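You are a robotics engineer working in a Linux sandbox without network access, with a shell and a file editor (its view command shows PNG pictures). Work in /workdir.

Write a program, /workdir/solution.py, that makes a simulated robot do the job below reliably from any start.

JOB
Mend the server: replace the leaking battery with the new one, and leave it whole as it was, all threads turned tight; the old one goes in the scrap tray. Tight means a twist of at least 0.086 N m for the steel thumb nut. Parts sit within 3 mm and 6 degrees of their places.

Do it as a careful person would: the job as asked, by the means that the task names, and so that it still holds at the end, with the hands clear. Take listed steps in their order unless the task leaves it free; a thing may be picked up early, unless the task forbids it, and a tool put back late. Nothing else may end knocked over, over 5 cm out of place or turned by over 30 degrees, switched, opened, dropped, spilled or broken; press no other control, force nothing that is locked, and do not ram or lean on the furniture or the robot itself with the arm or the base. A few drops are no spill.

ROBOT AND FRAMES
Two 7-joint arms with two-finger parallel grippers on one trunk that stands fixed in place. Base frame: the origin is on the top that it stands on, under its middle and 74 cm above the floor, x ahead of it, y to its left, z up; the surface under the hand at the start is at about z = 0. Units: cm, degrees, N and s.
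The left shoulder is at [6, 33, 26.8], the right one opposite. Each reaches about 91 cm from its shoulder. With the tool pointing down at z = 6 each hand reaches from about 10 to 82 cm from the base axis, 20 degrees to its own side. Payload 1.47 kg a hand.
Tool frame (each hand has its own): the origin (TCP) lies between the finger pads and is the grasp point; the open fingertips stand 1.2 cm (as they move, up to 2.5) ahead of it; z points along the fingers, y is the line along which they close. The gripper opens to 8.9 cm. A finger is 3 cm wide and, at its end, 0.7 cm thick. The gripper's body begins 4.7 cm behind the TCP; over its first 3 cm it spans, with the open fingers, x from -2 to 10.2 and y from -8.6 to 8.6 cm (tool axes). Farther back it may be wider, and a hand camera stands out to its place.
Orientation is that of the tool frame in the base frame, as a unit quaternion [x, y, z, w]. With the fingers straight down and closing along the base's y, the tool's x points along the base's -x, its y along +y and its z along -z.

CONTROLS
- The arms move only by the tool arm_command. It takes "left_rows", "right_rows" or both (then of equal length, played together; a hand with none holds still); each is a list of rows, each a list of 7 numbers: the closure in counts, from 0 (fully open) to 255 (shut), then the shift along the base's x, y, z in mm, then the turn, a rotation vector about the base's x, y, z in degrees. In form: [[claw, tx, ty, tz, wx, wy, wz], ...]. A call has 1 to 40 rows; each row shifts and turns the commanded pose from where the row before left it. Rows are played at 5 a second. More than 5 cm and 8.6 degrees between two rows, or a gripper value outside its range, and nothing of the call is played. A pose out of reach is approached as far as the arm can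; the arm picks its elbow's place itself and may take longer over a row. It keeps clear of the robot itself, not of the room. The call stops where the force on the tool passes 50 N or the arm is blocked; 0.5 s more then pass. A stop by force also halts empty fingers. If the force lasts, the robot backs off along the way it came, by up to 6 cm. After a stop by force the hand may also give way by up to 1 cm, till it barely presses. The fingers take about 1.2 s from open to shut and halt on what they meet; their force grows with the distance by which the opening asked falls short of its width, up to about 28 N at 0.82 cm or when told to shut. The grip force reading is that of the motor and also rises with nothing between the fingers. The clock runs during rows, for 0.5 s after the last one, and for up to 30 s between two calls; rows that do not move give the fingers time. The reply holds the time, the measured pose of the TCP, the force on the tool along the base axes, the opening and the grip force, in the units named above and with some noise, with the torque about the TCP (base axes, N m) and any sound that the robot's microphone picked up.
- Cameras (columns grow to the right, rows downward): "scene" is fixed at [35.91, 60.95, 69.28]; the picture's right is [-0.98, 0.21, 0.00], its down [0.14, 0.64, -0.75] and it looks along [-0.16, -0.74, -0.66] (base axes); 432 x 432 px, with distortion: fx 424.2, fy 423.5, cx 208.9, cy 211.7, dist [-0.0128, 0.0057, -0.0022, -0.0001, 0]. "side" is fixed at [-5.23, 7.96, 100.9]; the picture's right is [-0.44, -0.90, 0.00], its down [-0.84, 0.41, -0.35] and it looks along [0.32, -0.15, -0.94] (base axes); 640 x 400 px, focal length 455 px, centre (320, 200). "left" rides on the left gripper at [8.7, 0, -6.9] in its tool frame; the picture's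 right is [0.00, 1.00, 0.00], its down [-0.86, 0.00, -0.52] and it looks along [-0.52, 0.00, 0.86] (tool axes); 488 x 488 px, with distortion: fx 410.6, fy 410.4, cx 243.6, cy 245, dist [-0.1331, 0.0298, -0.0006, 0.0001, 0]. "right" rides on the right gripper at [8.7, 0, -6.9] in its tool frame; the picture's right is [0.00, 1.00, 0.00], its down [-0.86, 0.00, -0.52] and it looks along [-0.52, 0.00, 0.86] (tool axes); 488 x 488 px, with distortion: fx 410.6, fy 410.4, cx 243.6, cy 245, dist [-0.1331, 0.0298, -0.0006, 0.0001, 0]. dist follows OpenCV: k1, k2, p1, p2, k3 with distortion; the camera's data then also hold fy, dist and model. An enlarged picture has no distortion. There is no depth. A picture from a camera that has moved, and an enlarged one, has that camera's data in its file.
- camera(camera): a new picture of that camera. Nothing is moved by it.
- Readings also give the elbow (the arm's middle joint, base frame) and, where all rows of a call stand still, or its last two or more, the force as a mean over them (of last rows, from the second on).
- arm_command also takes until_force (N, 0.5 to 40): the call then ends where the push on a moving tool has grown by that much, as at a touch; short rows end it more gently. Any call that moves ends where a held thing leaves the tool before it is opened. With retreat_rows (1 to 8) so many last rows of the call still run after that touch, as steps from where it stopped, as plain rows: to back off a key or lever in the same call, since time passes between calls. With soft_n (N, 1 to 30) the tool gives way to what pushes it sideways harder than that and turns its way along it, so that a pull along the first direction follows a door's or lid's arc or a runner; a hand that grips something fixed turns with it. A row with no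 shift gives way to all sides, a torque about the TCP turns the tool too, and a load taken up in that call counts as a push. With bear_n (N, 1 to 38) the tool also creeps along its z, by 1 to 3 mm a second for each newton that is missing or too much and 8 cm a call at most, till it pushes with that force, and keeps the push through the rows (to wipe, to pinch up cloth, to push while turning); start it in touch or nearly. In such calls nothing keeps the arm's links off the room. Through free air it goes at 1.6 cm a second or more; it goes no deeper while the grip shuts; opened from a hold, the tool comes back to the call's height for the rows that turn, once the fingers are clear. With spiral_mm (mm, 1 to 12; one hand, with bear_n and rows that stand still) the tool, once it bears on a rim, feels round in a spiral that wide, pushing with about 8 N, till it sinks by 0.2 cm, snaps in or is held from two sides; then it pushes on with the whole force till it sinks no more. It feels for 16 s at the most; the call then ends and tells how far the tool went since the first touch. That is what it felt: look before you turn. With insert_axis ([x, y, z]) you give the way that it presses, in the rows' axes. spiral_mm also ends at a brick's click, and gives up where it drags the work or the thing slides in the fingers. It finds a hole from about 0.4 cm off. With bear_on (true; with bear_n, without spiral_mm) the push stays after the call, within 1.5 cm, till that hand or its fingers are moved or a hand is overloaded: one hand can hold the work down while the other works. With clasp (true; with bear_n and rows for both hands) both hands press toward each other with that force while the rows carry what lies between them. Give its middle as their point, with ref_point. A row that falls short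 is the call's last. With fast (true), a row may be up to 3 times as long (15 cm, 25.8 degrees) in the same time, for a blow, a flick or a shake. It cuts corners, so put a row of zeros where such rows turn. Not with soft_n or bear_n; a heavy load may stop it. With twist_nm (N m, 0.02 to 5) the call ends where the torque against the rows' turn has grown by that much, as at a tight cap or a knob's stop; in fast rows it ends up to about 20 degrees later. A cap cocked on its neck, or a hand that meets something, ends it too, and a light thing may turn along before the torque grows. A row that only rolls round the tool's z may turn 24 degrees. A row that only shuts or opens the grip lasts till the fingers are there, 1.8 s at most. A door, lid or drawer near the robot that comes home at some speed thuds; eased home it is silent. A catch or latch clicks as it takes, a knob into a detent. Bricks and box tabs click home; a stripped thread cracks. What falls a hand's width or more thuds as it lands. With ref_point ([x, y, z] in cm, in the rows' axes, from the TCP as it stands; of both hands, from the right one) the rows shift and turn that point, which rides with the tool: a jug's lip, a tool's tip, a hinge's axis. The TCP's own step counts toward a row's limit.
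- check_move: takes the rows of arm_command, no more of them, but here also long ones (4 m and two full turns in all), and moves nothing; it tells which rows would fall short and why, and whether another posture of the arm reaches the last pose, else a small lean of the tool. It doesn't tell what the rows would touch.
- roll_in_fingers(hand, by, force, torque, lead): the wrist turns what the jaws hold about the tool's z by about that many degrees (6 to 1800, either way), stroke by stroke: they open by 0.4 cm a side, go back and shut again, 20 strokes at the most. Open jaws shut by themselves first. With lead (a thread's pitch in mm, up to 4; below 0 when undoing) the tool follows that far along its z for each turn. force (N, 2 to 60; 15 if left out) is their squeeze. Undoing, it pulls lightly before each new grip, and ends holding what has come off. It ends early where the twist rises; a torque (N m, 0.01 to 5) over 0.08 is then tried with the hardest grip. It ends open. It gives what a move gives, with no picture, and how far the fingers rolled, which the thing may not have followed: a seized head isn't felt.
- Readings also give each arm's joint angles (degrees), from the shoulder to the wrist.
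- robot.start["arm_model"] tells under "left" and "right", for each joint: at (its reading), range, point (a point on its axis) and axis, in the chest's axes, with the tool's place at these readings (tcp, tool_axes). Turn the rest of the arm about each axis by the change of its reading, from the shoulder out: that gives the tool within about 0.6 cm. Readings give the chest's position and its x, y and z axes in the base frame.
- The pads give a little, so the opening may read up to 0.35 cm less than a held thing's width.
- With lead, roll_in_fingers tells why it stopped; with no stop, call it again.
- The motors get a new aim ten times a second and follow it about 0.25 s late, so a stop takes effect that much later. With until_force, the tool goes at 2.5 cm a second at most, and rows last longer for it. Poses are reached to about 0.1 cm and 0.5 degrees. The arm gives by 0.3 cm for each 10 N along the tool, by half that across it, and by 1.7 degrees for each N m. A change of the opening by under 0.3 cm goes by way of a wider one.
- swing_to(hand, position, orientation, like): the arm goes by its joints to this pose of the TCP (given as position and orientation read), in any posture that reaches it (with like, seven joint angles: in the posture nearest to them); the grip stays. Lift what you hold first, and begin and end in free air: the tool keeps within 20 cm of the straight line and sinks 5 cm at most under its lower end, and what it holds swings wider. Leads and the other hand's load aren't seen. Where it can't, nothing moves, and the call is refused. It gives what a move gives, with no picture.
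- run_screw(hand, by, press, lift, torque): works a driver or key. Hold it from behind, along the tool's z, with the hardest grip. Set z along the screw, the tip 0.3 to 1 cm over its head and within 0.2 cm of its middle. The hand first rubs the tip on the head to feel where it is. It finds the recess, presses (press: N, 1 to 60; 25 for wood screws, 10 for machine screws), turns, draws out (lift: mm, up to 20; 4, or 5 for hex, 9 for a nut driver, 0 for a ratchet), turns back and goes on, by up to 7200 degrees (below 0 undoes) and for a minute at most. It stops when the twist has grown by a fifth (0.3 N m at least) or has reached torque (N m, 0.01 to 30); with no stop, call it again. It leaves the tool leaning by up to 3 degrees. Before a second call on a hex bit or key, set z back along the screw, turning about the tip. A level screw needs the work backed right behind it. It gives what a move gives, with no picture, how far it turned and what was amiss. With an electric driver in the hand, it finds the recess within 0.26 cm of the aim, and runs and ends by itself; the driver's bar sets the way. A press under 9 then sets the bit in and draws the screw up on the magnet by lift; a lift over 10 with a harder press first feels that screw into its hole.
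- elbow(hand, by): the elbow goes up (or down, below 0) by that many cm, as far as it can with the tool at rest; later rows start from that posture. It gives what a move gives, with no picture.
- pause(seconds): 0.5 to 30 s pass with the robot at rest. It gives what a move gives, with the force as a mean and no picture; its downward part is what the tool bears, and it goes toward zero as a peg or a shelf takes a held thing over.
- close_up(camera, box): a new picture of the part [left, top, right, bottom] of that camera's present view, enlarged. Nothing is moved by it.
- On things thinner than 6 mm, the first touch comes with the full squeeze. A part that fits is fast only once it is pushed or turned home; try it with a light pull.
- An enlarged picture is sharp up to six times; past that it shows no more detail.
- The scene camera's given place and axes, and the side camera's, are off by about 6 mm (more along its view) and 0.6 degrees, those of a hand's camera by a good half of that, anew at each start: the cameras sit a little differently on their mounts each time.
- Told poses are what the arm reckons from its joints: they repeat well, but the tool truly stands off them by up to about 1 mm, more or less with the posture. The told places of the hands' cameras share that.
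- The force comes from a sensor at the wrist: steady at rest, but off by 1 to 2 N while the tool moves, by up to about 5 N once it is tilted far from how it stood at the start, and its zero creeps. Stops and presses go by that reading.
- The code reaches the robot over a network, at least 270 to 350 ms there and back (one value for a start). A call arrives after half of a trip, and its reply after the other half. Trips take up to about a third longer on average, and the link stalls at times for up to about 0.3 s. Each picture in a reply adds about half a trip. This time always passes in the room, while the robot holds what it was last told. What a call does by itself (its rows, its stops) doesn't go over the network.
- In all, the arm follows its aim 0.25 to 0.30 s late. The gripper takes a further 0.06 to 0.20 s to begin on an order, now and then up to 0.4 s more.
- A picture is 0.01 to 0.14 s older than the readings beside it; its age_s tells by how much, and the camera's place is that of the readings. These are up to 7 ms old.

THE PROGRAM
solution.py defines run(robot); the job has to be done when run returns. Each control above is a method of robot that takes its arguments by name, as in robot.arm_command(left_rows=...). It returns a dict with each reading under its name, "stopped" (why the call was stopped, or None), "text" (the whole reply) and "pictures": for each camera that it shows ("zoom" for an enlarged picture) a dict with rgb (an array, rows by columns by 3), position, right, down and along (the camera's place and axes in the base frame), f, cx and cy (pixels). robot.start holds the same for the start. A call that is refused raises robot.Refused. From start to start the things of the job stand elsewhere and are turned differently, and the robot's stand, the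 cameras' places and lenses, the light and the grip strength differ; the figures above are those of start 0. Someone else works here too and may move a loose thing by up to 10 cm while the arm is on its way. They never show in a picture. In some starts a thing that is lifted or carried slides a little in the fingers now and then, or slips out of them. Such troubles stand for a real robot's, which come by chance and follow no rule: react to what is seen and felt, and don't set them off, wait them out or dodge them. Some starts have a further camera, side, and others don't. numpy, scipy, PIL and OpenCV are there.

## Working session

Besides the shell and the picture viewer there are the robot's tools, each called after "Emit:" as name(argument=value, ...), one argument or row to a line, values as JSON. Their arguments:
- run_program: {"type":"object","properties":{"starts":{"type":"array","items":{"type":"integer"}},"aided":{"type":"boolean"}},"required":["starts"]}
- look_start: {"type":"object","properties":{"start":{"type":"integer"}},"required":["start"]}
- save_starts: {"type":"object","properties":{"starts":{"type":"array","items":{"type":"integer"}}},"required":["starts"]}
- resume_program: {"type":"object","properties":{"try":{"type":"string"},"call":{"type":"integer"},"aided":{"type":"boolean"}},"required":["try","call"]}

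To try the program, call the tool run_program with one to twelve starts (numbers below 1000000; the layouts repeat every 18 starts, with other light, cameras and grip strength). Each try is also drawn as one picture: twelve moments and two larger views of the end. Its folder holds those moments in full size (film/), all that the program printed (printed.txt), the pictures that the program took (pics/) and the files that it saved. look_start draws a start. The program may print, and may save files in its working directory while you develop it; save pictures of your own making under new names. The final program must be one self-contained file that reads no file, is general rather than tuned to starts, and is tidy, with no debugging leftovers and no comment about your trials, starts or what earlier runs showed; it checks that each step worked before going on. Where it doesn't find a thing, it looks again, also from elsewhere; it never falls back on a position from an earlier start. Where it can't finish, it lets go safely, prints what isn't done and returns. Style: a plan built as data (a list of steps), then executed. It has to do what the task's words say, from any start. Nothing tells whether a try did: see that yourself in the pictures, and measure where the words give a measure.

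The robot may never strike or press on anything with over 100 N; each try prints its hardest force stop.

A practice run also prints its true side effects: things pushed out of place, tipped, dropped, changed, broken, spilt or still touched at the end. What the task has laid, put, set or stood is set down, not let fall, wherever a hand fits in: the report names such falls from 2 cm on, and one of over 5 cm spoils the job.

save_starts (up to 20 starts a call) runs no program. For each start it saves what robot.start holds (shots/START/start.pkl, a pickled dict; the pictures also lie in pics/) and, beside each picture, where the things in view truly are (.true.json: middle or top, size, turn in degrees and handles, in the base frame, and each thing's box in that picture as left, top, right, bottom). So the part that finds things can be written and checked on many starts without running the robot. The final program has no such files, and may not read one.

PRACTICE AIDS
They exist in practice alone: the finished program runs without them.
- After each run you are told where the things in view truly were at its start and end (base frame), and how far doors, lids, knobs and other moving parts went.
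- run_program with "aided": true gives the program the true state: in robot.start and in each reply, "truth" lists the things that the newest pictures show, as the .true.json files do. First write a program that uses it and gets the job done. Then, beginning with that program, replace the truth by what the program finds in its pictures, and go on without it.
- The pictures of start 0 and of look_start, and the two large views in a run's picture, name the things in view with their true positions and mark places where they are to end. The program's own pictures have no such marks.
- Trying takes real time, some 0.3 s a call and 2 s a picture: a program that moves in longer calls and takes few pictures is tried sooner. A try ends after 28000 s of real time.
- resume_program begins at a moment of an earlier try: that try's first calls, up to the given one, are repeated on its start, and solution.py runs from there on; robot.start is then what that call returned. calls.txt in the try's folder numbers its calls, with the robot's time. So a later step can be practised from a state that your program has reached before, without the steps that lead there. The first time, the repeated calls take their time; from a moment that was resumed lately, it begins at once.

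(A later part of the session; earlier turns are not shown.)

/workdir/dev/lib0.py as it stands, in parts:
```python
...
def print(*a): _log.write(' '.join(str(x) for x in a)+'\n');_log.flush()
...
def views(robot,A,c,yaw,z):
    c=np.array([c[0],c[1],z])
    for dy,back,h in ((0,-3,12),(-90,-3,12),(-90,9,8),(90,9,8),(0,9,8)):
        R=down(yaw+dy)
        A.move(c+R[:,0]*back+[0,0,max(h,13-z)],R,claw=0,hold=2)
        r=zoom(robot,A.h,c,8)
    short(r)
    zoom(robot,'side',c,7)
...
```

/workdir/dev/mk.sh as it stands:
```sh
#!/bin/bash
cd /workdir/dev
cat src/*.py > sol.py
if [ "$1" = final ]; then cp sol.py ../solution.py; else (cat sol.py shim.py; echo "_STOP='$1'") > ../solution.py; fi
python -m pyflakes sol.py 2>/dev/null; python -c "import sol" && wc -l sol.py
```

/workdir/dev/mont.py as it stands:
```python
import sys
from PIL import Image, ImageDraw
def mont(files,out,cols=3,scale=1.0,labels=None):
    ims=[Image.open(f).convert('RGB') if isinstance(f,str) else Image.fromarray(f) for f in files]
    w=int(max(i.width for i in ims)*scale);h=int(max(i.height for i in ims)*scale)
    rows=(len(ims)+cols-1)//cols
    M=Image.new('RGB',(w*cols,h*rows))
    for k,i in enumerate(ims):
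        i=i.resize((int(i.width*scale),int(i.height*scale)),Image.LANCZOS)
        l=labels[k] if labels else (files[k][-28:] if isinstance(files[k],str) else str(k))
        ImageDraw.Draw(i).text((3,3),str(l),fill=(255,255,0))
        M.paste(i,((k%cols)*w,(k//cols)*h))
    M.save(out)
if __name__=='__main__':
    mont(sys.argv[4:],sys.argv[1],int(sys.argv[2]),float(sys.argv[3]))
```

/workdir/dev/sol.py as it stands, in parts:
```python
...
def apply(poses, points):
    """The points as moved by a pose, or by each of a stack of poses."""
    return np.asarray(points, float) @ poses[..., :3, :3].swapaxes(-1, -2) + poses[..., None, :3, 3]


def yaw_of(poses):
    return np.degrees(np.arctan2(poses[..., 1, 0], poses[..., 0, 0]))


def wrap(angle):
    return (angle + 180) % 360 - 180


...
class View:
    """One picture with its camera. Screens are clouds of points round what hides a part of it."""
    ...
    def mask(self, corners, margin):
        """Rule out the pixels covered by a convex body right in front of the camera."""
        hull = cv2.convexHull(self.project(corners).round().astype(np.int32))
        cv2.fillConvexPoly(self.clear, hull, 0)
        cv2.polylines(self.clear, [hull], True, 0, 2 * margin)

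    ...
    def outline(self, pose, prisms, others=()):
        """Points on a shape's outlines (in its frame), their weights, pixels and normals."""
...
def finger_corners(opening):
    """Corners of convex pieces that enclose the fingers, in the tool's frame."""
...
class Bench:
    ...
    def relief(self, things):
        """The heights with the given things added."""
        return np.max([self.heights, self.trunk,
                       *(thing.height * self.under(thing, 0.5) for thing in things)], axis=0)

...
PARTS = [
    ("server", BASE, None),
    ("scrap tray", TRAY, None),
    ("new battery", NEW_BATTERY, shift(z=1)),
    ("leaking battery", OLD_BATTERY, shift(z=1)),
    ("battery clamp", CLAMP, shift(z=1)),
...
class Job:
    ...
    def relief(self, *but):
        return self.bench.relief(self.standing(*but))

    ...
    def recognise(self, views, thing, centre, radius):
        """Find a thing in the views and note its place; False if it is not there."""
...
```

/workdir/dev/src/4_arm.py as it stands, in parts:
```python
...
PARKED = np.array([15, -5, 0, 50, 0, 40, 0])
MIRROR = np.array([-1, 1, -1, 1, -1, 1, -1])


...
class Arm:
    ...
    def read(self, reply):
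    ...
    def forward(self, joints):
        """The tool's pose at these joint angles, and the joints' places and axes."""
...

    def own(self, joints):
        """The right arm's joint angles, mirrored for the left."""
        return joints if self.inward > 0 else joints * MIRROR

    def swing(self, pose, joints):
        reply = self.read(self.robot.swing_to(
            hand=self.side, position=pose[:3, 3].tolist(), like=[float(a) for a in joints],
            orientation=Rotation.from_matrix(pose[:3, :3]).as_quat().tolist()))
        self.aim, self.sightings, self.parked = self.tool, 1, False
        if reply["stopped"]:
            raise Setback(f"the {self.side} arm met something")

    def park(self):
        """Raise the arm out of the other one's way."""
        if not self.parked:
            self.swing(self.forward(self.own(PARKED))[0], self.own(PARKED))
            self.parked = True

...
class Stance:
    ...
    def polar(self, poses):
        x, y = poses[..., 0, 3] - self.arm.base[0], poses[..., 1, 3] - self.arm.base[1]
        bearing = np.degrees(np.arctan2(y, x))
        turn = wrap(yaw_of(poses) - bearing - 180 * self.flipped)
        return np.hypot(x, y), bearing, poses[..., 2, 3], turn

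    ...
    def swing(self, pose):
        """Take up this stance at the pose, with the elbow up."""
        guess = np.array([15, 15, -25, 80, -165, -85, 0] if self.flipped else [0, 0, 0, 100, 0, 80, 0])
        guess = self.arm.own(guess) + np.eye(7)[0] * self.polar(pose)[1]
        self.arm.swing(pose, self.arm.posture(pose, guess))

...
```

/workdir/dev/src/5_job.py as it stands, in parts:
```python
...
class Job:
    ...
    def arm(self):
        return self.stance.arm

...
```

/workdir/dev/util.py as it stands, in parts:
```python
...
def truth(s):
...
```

```bash
cd /workdir/dev; cat > ed.py <<'EOF'
import glob
def sub(a,b,count=1):
    hits=[f for f in glob.glob('/workdir/dev/src/*.py') if a in open(f).read()]
    assert len(hits)==1,(hits,a)
    s=open(hits[0]).read();assert count==0 or s.count(a)==count,(s.count(a),a)
    open(hits[0],'w').write(s.replace(a,b))
def between(a,b,new):
    hits=[f for f in glob.glob('/workdir/dev/src/*.py') if a in open(f).read()]
    assert len(hits)==1,(hits,a)
    s=open(hits[0]).read();assert s.count(a)==1,a;i=s.index(a);j=s.index(b,i+1) if b else len(s)
    open(hits[0],'w').write(s[:i]+new+s[j:])
EOF
python - <<'EOF'
from ed import *
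between('    def own(self','    def swing(self, pose, joints)','')
sub('MIRROR = np.array([-1, 1, -1, 1, -1, 1, -1])\n','')
sub('self.swing(self.forward(self.own(PARKED))[0], self.own(PARKED))','self.swing(self.forward(PARKED)[0], PARKED)')
between('        guess = np.array([15, 15, -25','        self.arm.swing(pose, self.arm.posture','''        shoulder = self.polar(pose)[1] * self.arm.inward
        guess = ([shoulder + 15, 15, -25, 80, -165, -85, 0] if self.flipped
                 else [shoulder, 0, 0, 100, 0, 80, 0])
''')
EOF
./mk.sh "find the server"; wc -l src/*
```

```text
1405 sol.py
   24 src/0_head.py
   91 src/1_geom.py
  191 src/2_shapes.py
  227 src/3_see.py
  283 src/4_arm.py
  589 src/5_job.py
 1405 total
```

Emit:
run_program(
  starts=[0,1,2,3,4,5,8,9,11,12,15,17],
  aided=true,
)

```text
start 0: the program ran to its end; ended at 105 s after 67 calls; force stops 0; side effects: none; picture: runs/015_start0/film.png
truly, at the start (base frame, cm): server base middle [16.5, -2.4, 4.4], turned -122.0 degrees; new battery middle [34.8, -3.1, 1.0], turned 162.0 degrees; server cover middle [16.5, -2.4, 5.7], turned -122.0 degrees; steel thumb nut middle [19.4, 2.3, 8.5], turned -122.0 degrees; steel thumb nut middle [13.6, -7.1, 8.5], turned -122.0 degrees; scrap tray top [27.4, -28.9, 0.3], turned -9.0 degrees; scrap tray middle [27.4, -28.9, 1.5], turned -9.0 degrees; server leaflet middle [60.4, 0.4, 13.3], turned -95.0 degrees
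truly, at the end (base frame, cm): server base middle [16.5, -2.4, 4.4], turned -122.0 degrees; new battery middle [34.8, -3.1, 1.0], turned 162.0 degrees; server cover middle [16.5, -2.4, 5.7], turned -122.0 degrees; steel thumb nut middle [19.4, 2.3, 8.5], turned -122.0 degrees; steel thumb nut middle [13.6, -7.1, 8.5], turned -122.0 degrees; scrap tray top [27.4, -28.9, 0.3], turned -9.0 degrees; coffee mug middle [47.1, 37.0, 4.8], turned 168.0 degrees; pen pot middle [71.5, 38.0, 4.9], turned -90.0 degrees
setbacks: [] cpu 6 wall 99

start 1: the program ran to its end; ended at 212 s after 143 calls; force stops 0; side effects: none; picture: runs/015_start1/film.png
truly, at the start (base frame, cm): server base middle [30.1, 20.5, 4.4], turned -127.0 degrees; new battery middle [18.3, 11.0, 1.0], turned -60.0 degrees; main board middle [30.1, 20.5, 4.9], turned -127.0 degrees; server cover middle [30.1, 20.5, 5.7], turned -127.0 degrees; steel thumb nut middle [33.4, 24.9, 8.5], turned -127.0 degrees; steel thumb nut middle [26.8, 16.1, 8.5], turned -127.0 degrees; scrap tray top [16.5, -12.4, 0.3], turned 36.0 degrees; coffee mug middle [47.1, 57.0, 4.8], turned 168.0 degrees; server leaflet middle [54.8, 25.2, 13.3], turned -89.0 degrees; pen pot middle [71.5, 58.0, 4.9], turned -90.0 degrees
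truly, at the end (base frame, cm): server base middle [30.1, 20.5, 4.4], turned -127.0 degrees; new battery middle [18.3, 11.0, 1.0], turned -60.0 degrees; main board middle [30.1, 20.5, 4.9], turned -127.0 degrees; server cover middle [30.1, 20.5, 5.7], turned -127.0 degrees; steel thumb nut middle [33.4, 24.9, 8.5], turned -127.0 degrees; steel thumb nut middle [26.8, 16.1, 8.5], turned -127.0 degrees; scrap tray top [16.5, -12.4, 0.3], turned 36.0 degrees; server leaflet middle [54.8, 25.2, 13.3], turned -89.0 degrees; coffee mug middle [47.1, 57.0, 4.8], turned 168.0 degrees
setbacks: ['#20 the right arm did not get there', '#39 the right arm did not get there', '#58 the right arm did not get there', '#77 the right arm did not get there'] cpu 8 wall 187

start 2: the program ran to its end; ended at 104 s after 67 calls; force stops 0; side effects: none; picture: runs/015_start2/film.png
truly, at the start (base frame, cm): server base middle [17.4, 11.0, 4.4], turned -142.0 degrees; new battery middle [30.2, 9.6, 1.0], turned -100.0 degrees; main board middle [17.4, 11.0, 4.9], turned -142.0 degrees; server cover middle [17.4, 11.0, 5.7], turned -142.0 degrees; steel thumb nut middle [21.8, 14.4, 8.5], turned -142.0 degrees; steel thumb nut middle [13.1, 7.6, 8.5], turned -142.0 degrees; scrap tray top [21.4, -26.1, 0.3], turned 31.0 degrees; server leaflet middle [56.4, -4.8, 13.3], turned -83.0 degrees; coffee mug middle [47.1, 47.0, 4.8], turned 168.0 degrees; scrap tray middle [21.4, -26.1, 1.5], turned 31.0 degrees
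truly, at the end (base frame, cm): server base middle [17.4, 11.0, 4.4], turned -142.0 degrees; new battery middle [30.2, 9.6, 1.0], turned -100.0 degrees; main board middle [17.4, 11.0, 4.9], turned -142.0 degrees; server cover middle [17.4, 11.0, 5.7], turned -142.0 degrees; steel thumb nut middle [21.8, 14.4, 8.5], turned -142.0 degrees; steel thumb nut middle [13.1, 7.6, 8.5], turned -142.0 degrees; scrap tray top [21.4, -26.1, 0.3], turned 31.0 degrees; coffee mug middle [47.1, 47.0, 4.8], turned 168.0 degrees
setbacks: [] cpu 6 wall 100

start 3: the program ran to its end; ended at 104 s after 67 calls; force stops 0; side effects: none; picture: runs/015_start3/film.png
truly, at the start (base frame, cm): server base middle [31.1, 16.3, 4.4], turned -110.0 degrees; new battery middle [29.2, 1.0, 1.0], turned -53.0 degrees; main board middle [31.1, 16.3, 4.9], turned -110.0 degrees; server cover middle [31.1, 16.3, 5.7], turned -110.0 degrees; steel thumb nut middle [33.0, 21.5, 8.5], turned -110.0 degrees; steel thumb nut middle [29.3, 11.1, 8.5], turned -110.0 degrees; leaking battery middle [31.1, 16.3, 2.0], turned -110.0 degrees; scrap tray top [24.9, -24.7, 0.3], turned 21.0 degrees; server leaflet middle [62.5, -0.3, 13.3], turned -91.0 degrees; coffee mug middle [47.1, 47.0, 4.8], turned 168.0 degrees; scrap tray middle [24.9, -24.7, 1.5], turned 21.0 degrees
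truly, at the end (base frame, cm): server base middle [31.1, 16.3, 4.4], turned -110.0 degrees; new battery middle [29.2, 1.0, 1.0], turned -53.0 degrees; main board middle [31.1, 16.3, 4.9], turned -110.0 degrees; server cover middle [31.1, 16.3, 5.7], turned -110.0 degrees; steel thumb nut middle [33.0, 21.5, 8.5], turned -110.0 degrees; steel thumb nut middle [29.3, 11.1, 8.5], turned -110.0 degrees; leaking battery middle [31.1, 16.3, 2.0], turned -110.0 degrees; scrap tray top [24.9, -24.7, 0.3], turned 21.0 degrees; coffee mug middle [47.1, 47.0, 4.8], turned 168.0 degrees
setbacks: [] cpu 6 wall 97

start 4: the program ran to its end; ended at 105 s after 67 calls; force stops 0; side effects: none; picture: runs/015_start4/film.png
truly, at the start (base frame, cm): server base middle [26.2, -25.9, 4.4], turned -73.0 degrees; new battery middle [9.4, -18.7, 1.0], turned 9.0 degrees; server cover middle [26.2, -25.9, 5.7], turned -73.0 degrees; steel thumb nut middle [24.6, -20.6, 8.5], turned -73.0 degrees; steel thumb nut middle [27.8, -31.1, 8.5], turned -73.0 degrees; server leaflet middle [52.1, -25.6, 13.3], turned -106.0 degrees; box file middle [59.5, -75.0, 18.0], turned -90.0 degrees; scrap tray middle [16.6, -48.8, 1.5], turned -6.0 degrees; coffee mug middle [42.0, 22.0, 4.8], turned 168.0 degrees
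truly, at the end (base frame, cm): server base middle [26.2, -25.9, 4.4], turned -73.0 degrees; new battery middle [9.4, -18.7, 1.0], turned 9.0 degrees; server cover middle [26.2, -25.9, 5.7], turned -73.0 degrees; steel thumb nut middle [24.6, -20.6, 8.5], turned -73.0 degrees; steel thumb nut middle [27.8, -31.1, 8.5], turned -73.0 degrees; scrap tray top [16.6, -48.8, 0.3], turned -6.0 degrees; coffee mug middle [42.0, 22.0, 4.8], turned 168.0 degrees; pen pot middle [66.5, 23.0, 4.9], turned -90.0 degrees
setbacks: [] cpu 6 wall 97

start 5: the program ran to its end; ended at 109 s after 67 calls; force stops 0; side effects: none; picture: runs/015_start5/film.png
truly, at the start (base frame, cm): server base middle [11.2, 13.3, 4.4], turned -120.0 degrees; new battery middle [16.1, -8.8, 1.0], turned -55.0 degrees; server cover middle [11.2, 13.3, 5.7], turned -120.0 degrees; steel thumb nut middle [14.0, 18.0, 8.5], turned -120.0 degrees; steel thumb nut middle [8.5, 8.5, 8.5], turned -120.0 degrees; scrap tray top [29.5, 15.4, 0.3], turned 135.0 degrees; coffee mug middle [47.0, 52.0, 4.8], turned 168.0 degrees; server leaflet middle [60.9, 3.2, 13.3], turned -89.0 degrees; scrap tray middle [29.5, 15.4, 1.5], turned 135.0 degrees; pen pot middle [71.5, 53.0, 4.9], turned -90.0 degrees
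truly, at the end (base frame, cm): server base middle [11.2, 13.3, 4.4], turned -120.0 degrees; new battery middle [16.1, -8.8, 1.0], turned -55.0 degrees; server cover middle [11.2, 13.3, 5.7], turned -120.0 degrees; steel thumb nut middle [14.0, 18.0, 8.5], turned -120.0 degrees; steel thumb nut middle [8.5, 8.5, 8.5], turned -120.0 degrees; scrap tray top [29.5, 15.4, 0.3], turned 135.0 degrees; coffee mug middle [47.0, 52.0, 4.8], turned 168.0 degrees; scrap tray middle [29.5, 15.4, 1.5], turned 135.0 degrees; server leaflet middle [60.9, 3.2, 13.3], turned -89.0 degrees
setbacks: [] cpu 7 wall 102

start 8: the program ran to its end; ended at 102 s after 67 calls; force stops 0; side effects: none; picture: runs/015_start8/film.png
truly, at the start (base frame, cm): server base middle [16.7, -7.3, 4.4], turned -168.0 degrees; new battery middle [31.2, -13.3, 1.0], turned 166.0 degrees; main board middle [16.7, -7.3, 4.9], turned -168.0 degrees; server cover middle [16.7, -7.3, 5.7], turned -168.0 degrees; steel thumb nut middle [22.1, -6.2, 8.5], turned -168.0 degrees; steel thumb nut middle [11.3, -8.4, 8.5], turned -168.0 degrees; leaking battery middle [16.7, -7.3, 2.0], turned -168.0 degrees; scrap tray top [28.8, -24.2, 0.3], turned -15.0 degrees; server leaflet middle [52.9, -15.5, 13.3], turned -76.0 degrees; coffee mug middle [47.0, 27.0, 4.8], turned 168.0 degrees; box file middle [64.5, -70.0, 18.0], turned -90.0 degrees; scrap tray middle [28.8, -24.2, 1.5], turned -15.0 degrees
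truly, at the end (base frame, cm): server base middle [16.7, -7.3, 4.4], turned -168.0 degrees; new battery middle [31.2, -13.3, 1.0], turned 166.0 degrees; main board middle [16.7, -7.3, 4.9], turned -168.0 degrees; server cover middle [16.7, -7.3, 5.7], turned -168.0 degrees; steel thumb nut middle [22.1, -6.2, 8.5], turned -168.0 degrees; steel thumb nut middle [11.3, -8.4, 8.5], turned -168.0 degrees; leaking battery middle [16.7, -7.3, 2.0], turned -168.0 degrees; scrap tray top [28.8, -24.2, 0.3], turned -15.0 degrees; coffee mug middle [47.0, 27.0, 4.8], turned 168.0 degrees; pen pot middle [71.5, 28.0, 4.9], turned -90.0 degrees
setbacks: [] cpu 7 wall 97

start 9: the program ran to its end; ended at 199 s after 124 calls; force stops 0; side effects: none; picture: runs/015_start9/film.png
truly, at the start (base frame, cm): server base middle [31.7, 22.6, 4.4], turned -78.0 degrees; new battery middle [21.7, 9.7, 1.0], turned 83.0 degrees; main board middle [31.7, 22.6, 4.9], turned -78.0 degrees; server cover middle [31.7, 22.6, 5.7], turned -78.0 degrees; steel thumb nut middle [30.6, 28.0, 8.5], turned -78.0 degrees; steel thumb nut middle [32.8, 17.2, 8.5], turned -78.0 degrees; scrap tray top [16.0, -15.5, 0.3], turned -37.0 degrees; server leaflet middle [52.6, 15.7, 13.3], turned -96.0 degrees; coffee mug middle [47.0, 57.0, 4.8], turned 168.0 degrees; scrap tray middle [16.0, -15.5, 1.5], turned -37.0 degrees
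truly, at the end (base frame, cm): server base middle [31.7, 22.6, 4.4], turned -78.0 degrees; new battery middle [21.7, 9.7, 1.0], turned 83.0 degrees; main board middle [31.7, 22.6, 4.9], turned -78.0 degrees; server cover middle [31.7, 22.6, 5.7], turned -78.0 degrees; steel thumb nut middle [30.6, 28.0, 8.5], turned -78.0 degrees; steel thumb nut middle [32.8, 17.2, 8.5], turned -78.0 degrees; scrap tray top [16.0, -15.5, 0.3], turned -37.0 degrees; server leaflet middle [52.6, 15.7, 13.3], turned -96.0 degrees; coffee mug middle [47.0, 57.0, 4.8], turned 168.0 degrees
setbacks: ['#20 the right arm did not get there', '#39 the right arm did not get there', '#58 the right arm did not get there'] cpu 7 wall 175

start 11: the program ran to its end; ended at 112 s after 67 calls; force stops 0; side effects: none; picture: runs/015_start11/film.png
truly, at the start (base frame, cm): server base middle [21.6, -36.3, 4.4], turned -95.0 degrees; new battery middle [9.9, -50.8, 1.0], turned 177.0 degrees; main board middle [21.6, -36.3, 4.9], turned -95.0 degrees; server cover middle [21.6, -36.3, 5.7], turned -95.0 degrees; steel thumb nut middle [22.1, -30.8, 8.5], turned -95.0 degrees; steel thumb nut middle [21.0, -41.8, 8.5], turned -95.0 degrees; leaking battery middle [21.6, -36.3, 2.0], turned -95.0 degrees; scrap tray top [28.7, -56.6, 0.3], turned 9.0 degrees; coffee mug middle [47.0, 7.0, 4.8], turned 168.0 degrees; scrap tray middle [28.7, -56.6, 1.5], turned 9.0 degrees
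truly, at the end (base frame, cm): server base middle [21.6, -36.3, 4.4], turned -95.0 degrees; new battery middle [9.9, -50.8, 1.0], turned 177.0 degrees; main board middle [21.6, -36.3, 4.9], turned -95.0 degrees; server cover middle [21.6, -36.3, 5.7], turned -95.0 degrees; steel thumb nut middle [22.1, -30.8, 8.5], turned -95.0 degrees; steel thumb nut middle [21.0, -41.8, 8.5], turned -95.0 degrees; leaking battery middle [21.6, -36.3, 2.0], turned -95.0 degrees; scrap tray top [28.7, -56.6, 0.3], turned 9.0 degrees; coffee mug middle [47.0, 7.0, 4.8], turned 168.0 degrees; keypad case middle [31.5, 55.0, 0.7], turned -90.0 degrees
setbacks: [] cpu 6 wall 103

start 12: the program ran to its end; ended at 109 s after 67 calls; force stops 0; side effects: none; picture: runs/015_start12/film.png
truly, at the start (base frame, cm): server base middle [12.3, -12.7, 4.4], turned -58.0 degrees; new battery middle [30.4, -22.6, 1.0], turned 76.0 degrees; server cover middle [12.3, -12.7, 5.7], turned -58.0 degrees; steel thumb nut middle [9.5, -8.0, 8.5], turned -58.0 degrees; steel thumb nut middle [15.2, -17.4, 8.5], turned -58.0 degrees; scrap tray top [23.3, -38.4, 0.3], turned -14.0 degrees; server leaflet middle [52.7, -17.2, 13.3], turned -107.0 degrees; box file middle [64.5, -70.0, 18.0], turned -90.0 degrees; coffee mug middle [47.1, 27.0, 4.8], turned 168.0 degrees; scrap tray middle [23.3, -38.4, 1.5], turned -14.0 degrees
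truly, at the end (base frame, cm): server base middle [12.3, -12.7, 4.4], turned -58.0 degrees; new battery middle [30.4, -22.6, 1.0], turned 76.0 degrees; server cover middle [12.3, -12.7, 5.7], turned -58.0 degrees; steel thumb nut middle [9.5, -8.0, 8.5], turned -58.0 degrees; steel thumb nut middle [15.2, -17.4, 8.5], turned -58.0 degrees; scrap tray top [23.3, -38.4, 0.3], turned -14.0 degrees; coffee mug middle [47.1, 27.0, 4.8], turned 168.0 degrees; pen pot middle [71.5, 28.0, 4.9], turned -90.0 degrees
setbacks: [] cpu 7 wall 104

start 15: the program ran to its end; ended at 107 s after 67 calls; force stops 0; side effects: none; picture: runs/015_start15/film.png
truly, at the start (base frame, cm): server base middle [22.8, -21.6, 4.4], turned -78.0 degrees; new battery middle [21.1, -37.0, 1.0], turned -17.0 degrees; main board middle [22.8, -21.6, 4.9], turned -78.0 degrees; server cover middle [22.8, -21.6, 5.7], turned -78.0 degrees; steel thumb nut middle [21.6, -16.2, 8.5], turned -78.0 degrees; steel thumb nut middle [24.0, -26.9, 8.5], turned -78.0 degrees; scrap tray top [14.9, -51.8, 0.3], turned -28.0 degrees; server leaflet middle [48.4, -19.3, 13.3], turned -102.0 degrees; coffee mug middle [47.1, 17.0, 4.8], turned 168.0 degrees; scrap tray middle [14.9, -51.8, 1.5], turned -28.0 degrees; box file middle [64.5, -80.0, 18.0], turned -90.0 degrees; pen pot middle [71.5, 18.0, 4.9], turned -90.0 degrees
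truly, at the end (base frame, cm): server base middle [22.8, -21.6, 4.4], turned -78.0 degrees; new battery middle [21.1, -37.0, 1.0], turned -17.0 degrees; main board middle [22.8, -21.6, 4.9], turned -78.0 degrees; server cover middle [22.8, -21.6, 5.7], turned -78.0 degrees; steel thumb nut middle [21.6, -16.2, 8.5], turned -78.0 degrees; steel thumb nut middle [24.0, -26.9, 8.5], turned -78.0 degrees; scrap tray top [14.9, -51.8, 0.3], turned -28.0 degrees; coffee mug middle [47.1, 17.0, 4.8], turned 168.0 degrees
setbacks: [] cpu 7 wall 101

start 17: the program ran to its end; ended at 252 s after 162 calls; force stops 0; side effects: none; picture: runs/015_start17/film.png
truly, at the start (base frame, cm): server base middle [24.7, 24.0, 4.4], turned -63.0 degrees; new battery middle [30.0, 3.0, 1.0], turned 116.0 degrees; server cover middle [24.7, 24.0, 5.7], turned -63.0 degrees; steel thumb nut middle [22.1, 28.9, 8.5], turned -63.0 degrees; steel thumb nut middle [27.2, 19.1, 8.5], turned -63.0 degrees; scrap tray top [18.2, -14.8, 0.3], turned -36.0 degrees; coffee mug middle [47.1, 57.0, 4.8], turned 168.0 degrees; server leaflet middle [61.4, 19.2, 13.3], turned -93.0 degrees; scrap tray middle [18.2, -14.8, 1.5], turned -36.0 degrees
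truly, at the end (base frame, cm): server base middle [24.7, 24.0, 4.4], turned -63.0 degrees; new battery middle [30.0, 3.0, 1.0], turned 116.0 degrees; server cover middle [24.7, 24.0, 5.7], turned -63.0 degrees; steel thumb nut middle [22.1, 28.9, 8.5], turned -63.0 degrees; steel thumb nut middle [27.2, 19.1, 8.5], turned -63.0 degrees; scrap tray top [18.2, -14.8, 0.3], turned -36.0 degrees; server leaflet middle [61.4, 19.2, 13.3], turned -93.0 degrees; coffee mug middle [47.1, 57.0, 4.8], turned 168.0 degrees
setbacks: ['#20 the right arm did not get there', '#39 the right arm did not get there', '#58 the right arm did not get there', '#77 the right arm did not get there', '#96 the right arm did not get there'] cpu 8 wall 214
```

```bash
cd /workdir/runs; grep -E "^  #(18|20|21|22|39) " 015_start1/log.txt | cut -c1-420; cd ../dev; cat > rp.py <<'EOF'
import pickle,sys,time
from util import *
import sol
from sol import *
np.set_printoptions(precision=2,suppress=True,linewidth=200)
def load(run):
    out={}
    with open(f'/workdir/runs/{run}/views.pkl','rb') as f:
        while True:
            try: d=pickle.load(f)
            except Exception: break
            out[d['n']]=d
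    return out
class FR:
    start=start(0)
    class Refused(Exception): pass
def job(d,run=None):
    J=Job(FR);J.stance=J.stances[d['side']=='left']
    J.server.stack=[J.parts[n] for n in d['stack']]
    for n,(pl,h,u) in d['parts'].items():
        p=J.parts[n];p.place=pl;p.host=h and J.parts[h];p.undone=u
    a=J.arm;a.mount=d['mount'];a.calibrated=d['cal'];a.tool=a.aim=d['tool'];a.opening=d['opening'];a.load=d['load'] and J.parts[d['load']];a.held=d['held']
    if run: J.bench.heights,J.bench.mat=pickle.load(open(f'/workdir/runs/{run}/bench.pkl','rb'))
    return J
KIND={n:k for n,k,s in PARTS}
def view(d,load=True):
    T=d['told']
    v=View(dict(rgb=cv2.imdecode(d['rgb'],1),right=T[:3,0],down=T[:3,1],along=T[:3,2],position=T[:3,3],f=d['focal'][0],fy=d['focal'][1],cx=d['centre'][0],cy=d['centre'][1],dist=d['lens']),d['mount'])
    for c in finger_corners(d['opening']): v.mask(apply(d['tool'],c),3 if d['cal'] else 20)
    if load and d['load']:
        for p in KIND[d['load']].prisms: v.mask(apply(d['tool']@d['held'],p.corners),6)
    v.n=d['n'];return v
def draw(v,items,k=1):
    o=cv2.resize(v.rgb.astype(np.uint8),None,fx=k,fy=k,interpolation=cv2.INTER_CUBIC)
    for (pose,prisms),col in zip(items,[(255,0,0),(0,255,255),(255,0,255),(255,255,0)]*5):
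        for u in v.outline(pose,prisms)[2]: cv2.circle(o,tuple(int(a) for a in np.round(((u+.5)*k-.5)*16)),14,col,-1,cv2.LINE_AA,4)
    return o
def f(x):
    z=x[:3,2]*np.sign(x[2,2]);return '<%.2f %.2f %.2f y%.1f t%.1f,%.1f>'%(*x[:3,3],yaw_of(x),*np.degrees(z[:2]))
def chart(J):
    h=J.relief();o=cv2.applyColorMap((h*8).clip(0,255).astype(np.uint8),cv2.COLORMAP_JET)[...,::-1].copy();o[h==0]=(230,200,150);o[(h==0)&J.bench.mat]=(150,200,150)
    return cv2.resize(o[::-1,::-1],None,fx=2,fy=2,interpolation=cv2.INTER_NEAREST)
EOF
cat > t7.py <<'EOF'
from rp import *
ims=[]
S=[0,1,2,3,4,5,8,9,11,12,15,17]
for s in S:
    run=f'015_start{s}';D=load(run);ds=list(D.values())[-20:]
    J=job(ds[-1],run);vs=[view(d) for d in ds];T=truth(s);line=str(s)+' lim %.0f'%J.bench.right_limit
    for t,n in ((J.server,'server cover'),(J.tray,'scrap tray'),(J.spare,'new battery')):
        res=[];m=sol.match
        def mm(*a): r=m(*a);res.append(r[1]);return r
        sol.match=mm;ok=J.recognise(vs,t,(25,0),70);sol.match=m
        line+=f" | {t.place[:2,3]-T[n]['centre'][:2]} {wrap(yaw_of(t.place)-T[n]['yaw']):.0f} {np.array(res).reshape(-1,3).max(1)}"
    print(line);ims.append(chart(J))
mont(ims,'../view/a.png',4,1,S)
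EOF
python t7.py
```

```text
  #18 truth [('servbase', [30.1, 20.5, 4.4], -127.0, 0), ('newbatt', [18.3, 11.0, 1.0], -60.0, 0), ('mainboar', [30.1, 20.5, 4.9], -127.0, 0), ('servcove', [30.1, 20.5, 5.7], -127.0, 0), ('thumnut', [33.4, 24.9, 8.5], -127.0, 0), ('thumnut', [26.8, 16.1, 8.5], -127.0, 0), ('scratray', [16.5, -12.4, 1.5], 36.0, 0)]
  #20 t32 arm_c r 14  <35.33 -11.07 32.95 y147.4 t0.3,0.2> w 8.87 F [-0.2, 0.0, 0.0] Tz 0.01 q [55, -22, -14, 122, -6, 81, -105] el [3, -39, 56] STOP in row 6 (right hand): the arm was blocked (forearm on something outside); the commanded pose is now t ['the right forearm leant on something, up to 33 N', 'stops so far: 1']
  #21 t34 arm_c r 1  <35.31 -11.07 32.92 y147.4 t0.3,0.2> w 8.87 F [0.3, -0.5, -0.1] Tz 0.01 q [55, -22, -14, 122, -6, 81, -105] el [3, -39, 56]  ['the right forearm leant on something, up to 7 N', 'stops so far: 1']
  #22 t34 arm_c r 1  <35.33 -11.10 33.04 y147.4 t0.3,0.2> w 8.87 F [0.1, -0.6, 0.3] Tz 0.0 q [55, -22, -14, 121, -6, 81, -105] el [3, -39, 56]  ['stops so far: 1']
  #39 t60 arm_c r 14  <35.46 -12.19 32.93 y145.1 t-0.2,0.1> w 8.87 F [0.1, 0.2, -0.1] Tz 0.0 q [48, -24, -10, 123, -4, 80, -106] el [2, -39, 56] STOP in row 6 (right hand): the arm was blocked (forearm on something outside); the commanded pose is now t ['the right forearm leant on something, up to 29 N', 'stops so far: 2']
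0 lim -44 | [-0.23 -0.33] 0 [0.79 0.2  0.22 0.25] | [ 0.76 -0.31] -180 [0.69 0.42 0.31 0.34] | [ 0.01 -0.42] 0 [0.73 0.26 0.28 0.22]
1 lim -36 | [-0.24  0.11] 0 [0.67 0.19 0.18 0.2 ] | [-0.07 -0.38] 0 [0.6  0.33] | [-0.36  0.06] 1 [0.84 0.29 0.46 0.28]
2 lim -36 | [-0.56 -0.07] 180 [0.17 0.2  0.79 0.15] | [ 0.85 -0.18] -1 [0.59 0.52 0.52 0.23] | [-0.47  0.04] -180 [0.83 0.34 0.42 0.47]
3 lim -36 | [-0.32  0.37] 1 [0.64 0.27 0.25 0.24] | [ 8.11 98.04] 70 [0.57 0.27 0.73 0.31] | [0.36 0.06] 0 [0.91 0.41 0.41 0.31]
4 lim -59 | [0.49 0.1 ] -1 [0.69 0.17 0.31 0.25] | [-0.14  0.25] 180 [0.59 0.32 0.35 0.28] | [-0.18  0.79] -3 [0.8  0.4  0.42 0.18]
5 lim -36 | [-0.27 -0.66] 0 [0.7  0.17 0.2  0.17] | [ 0.1  -0.01] -0 [0.62 0.34] | [ 0.09 -0.03] 176 [0.57 0.27 0.35 0.39]
8 lim -54 | [0.31 0.35] -0 [0.77 0.36 0.22 0.47] | [ 0.21 -0.27] -179 [0.56 0.43] | [ 0.09 -0.19] 1 [0.84 0.38 0.34 0.37]
9 lim -36 | [0.17 0.83] 180 [0.18 0.15 0.26 0.72] | [-0.1  -0.67] -180 [0.57 0.19] | [-0.09 -0.9 ] -0 [0.78 0.33 0.22 0.35]
11 lim -74 | [ 0.1  -0.23] -0 [0.61 0.2  0.29 0.28] | [-0.3   0.25] 0 [0.48 0.24 0.25] | [-0.59  0.17] 0 [0.71 0.16 0.18 0.23]
12 lim -54 | [ 0.22 -0.61] -0 [0.71 0.24 0.36 0.31] | [0.88 0.22] -179 [0.55 0.47] | [ 0.16 -0.18] -0 [0.64 0.18 0.58 0.3 ]
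15 lim -64 | [-0.13  0.09] 0 [0.84 0.31 0.42 0.29] | [-0.56 -0.52] -179 [0.57 0.34] | [-0.13  0.11] 1 [0.74 0.39 0.42 0.25]
17 lim -36 | [ 0.5 -0.2] -180 [0.21 0.71 0.22 0.24] | [ 1.04 -0.05] 180 [0.55] | [-0.59  0.16] 0 [0.8  0.47 0.3  0.46]
```

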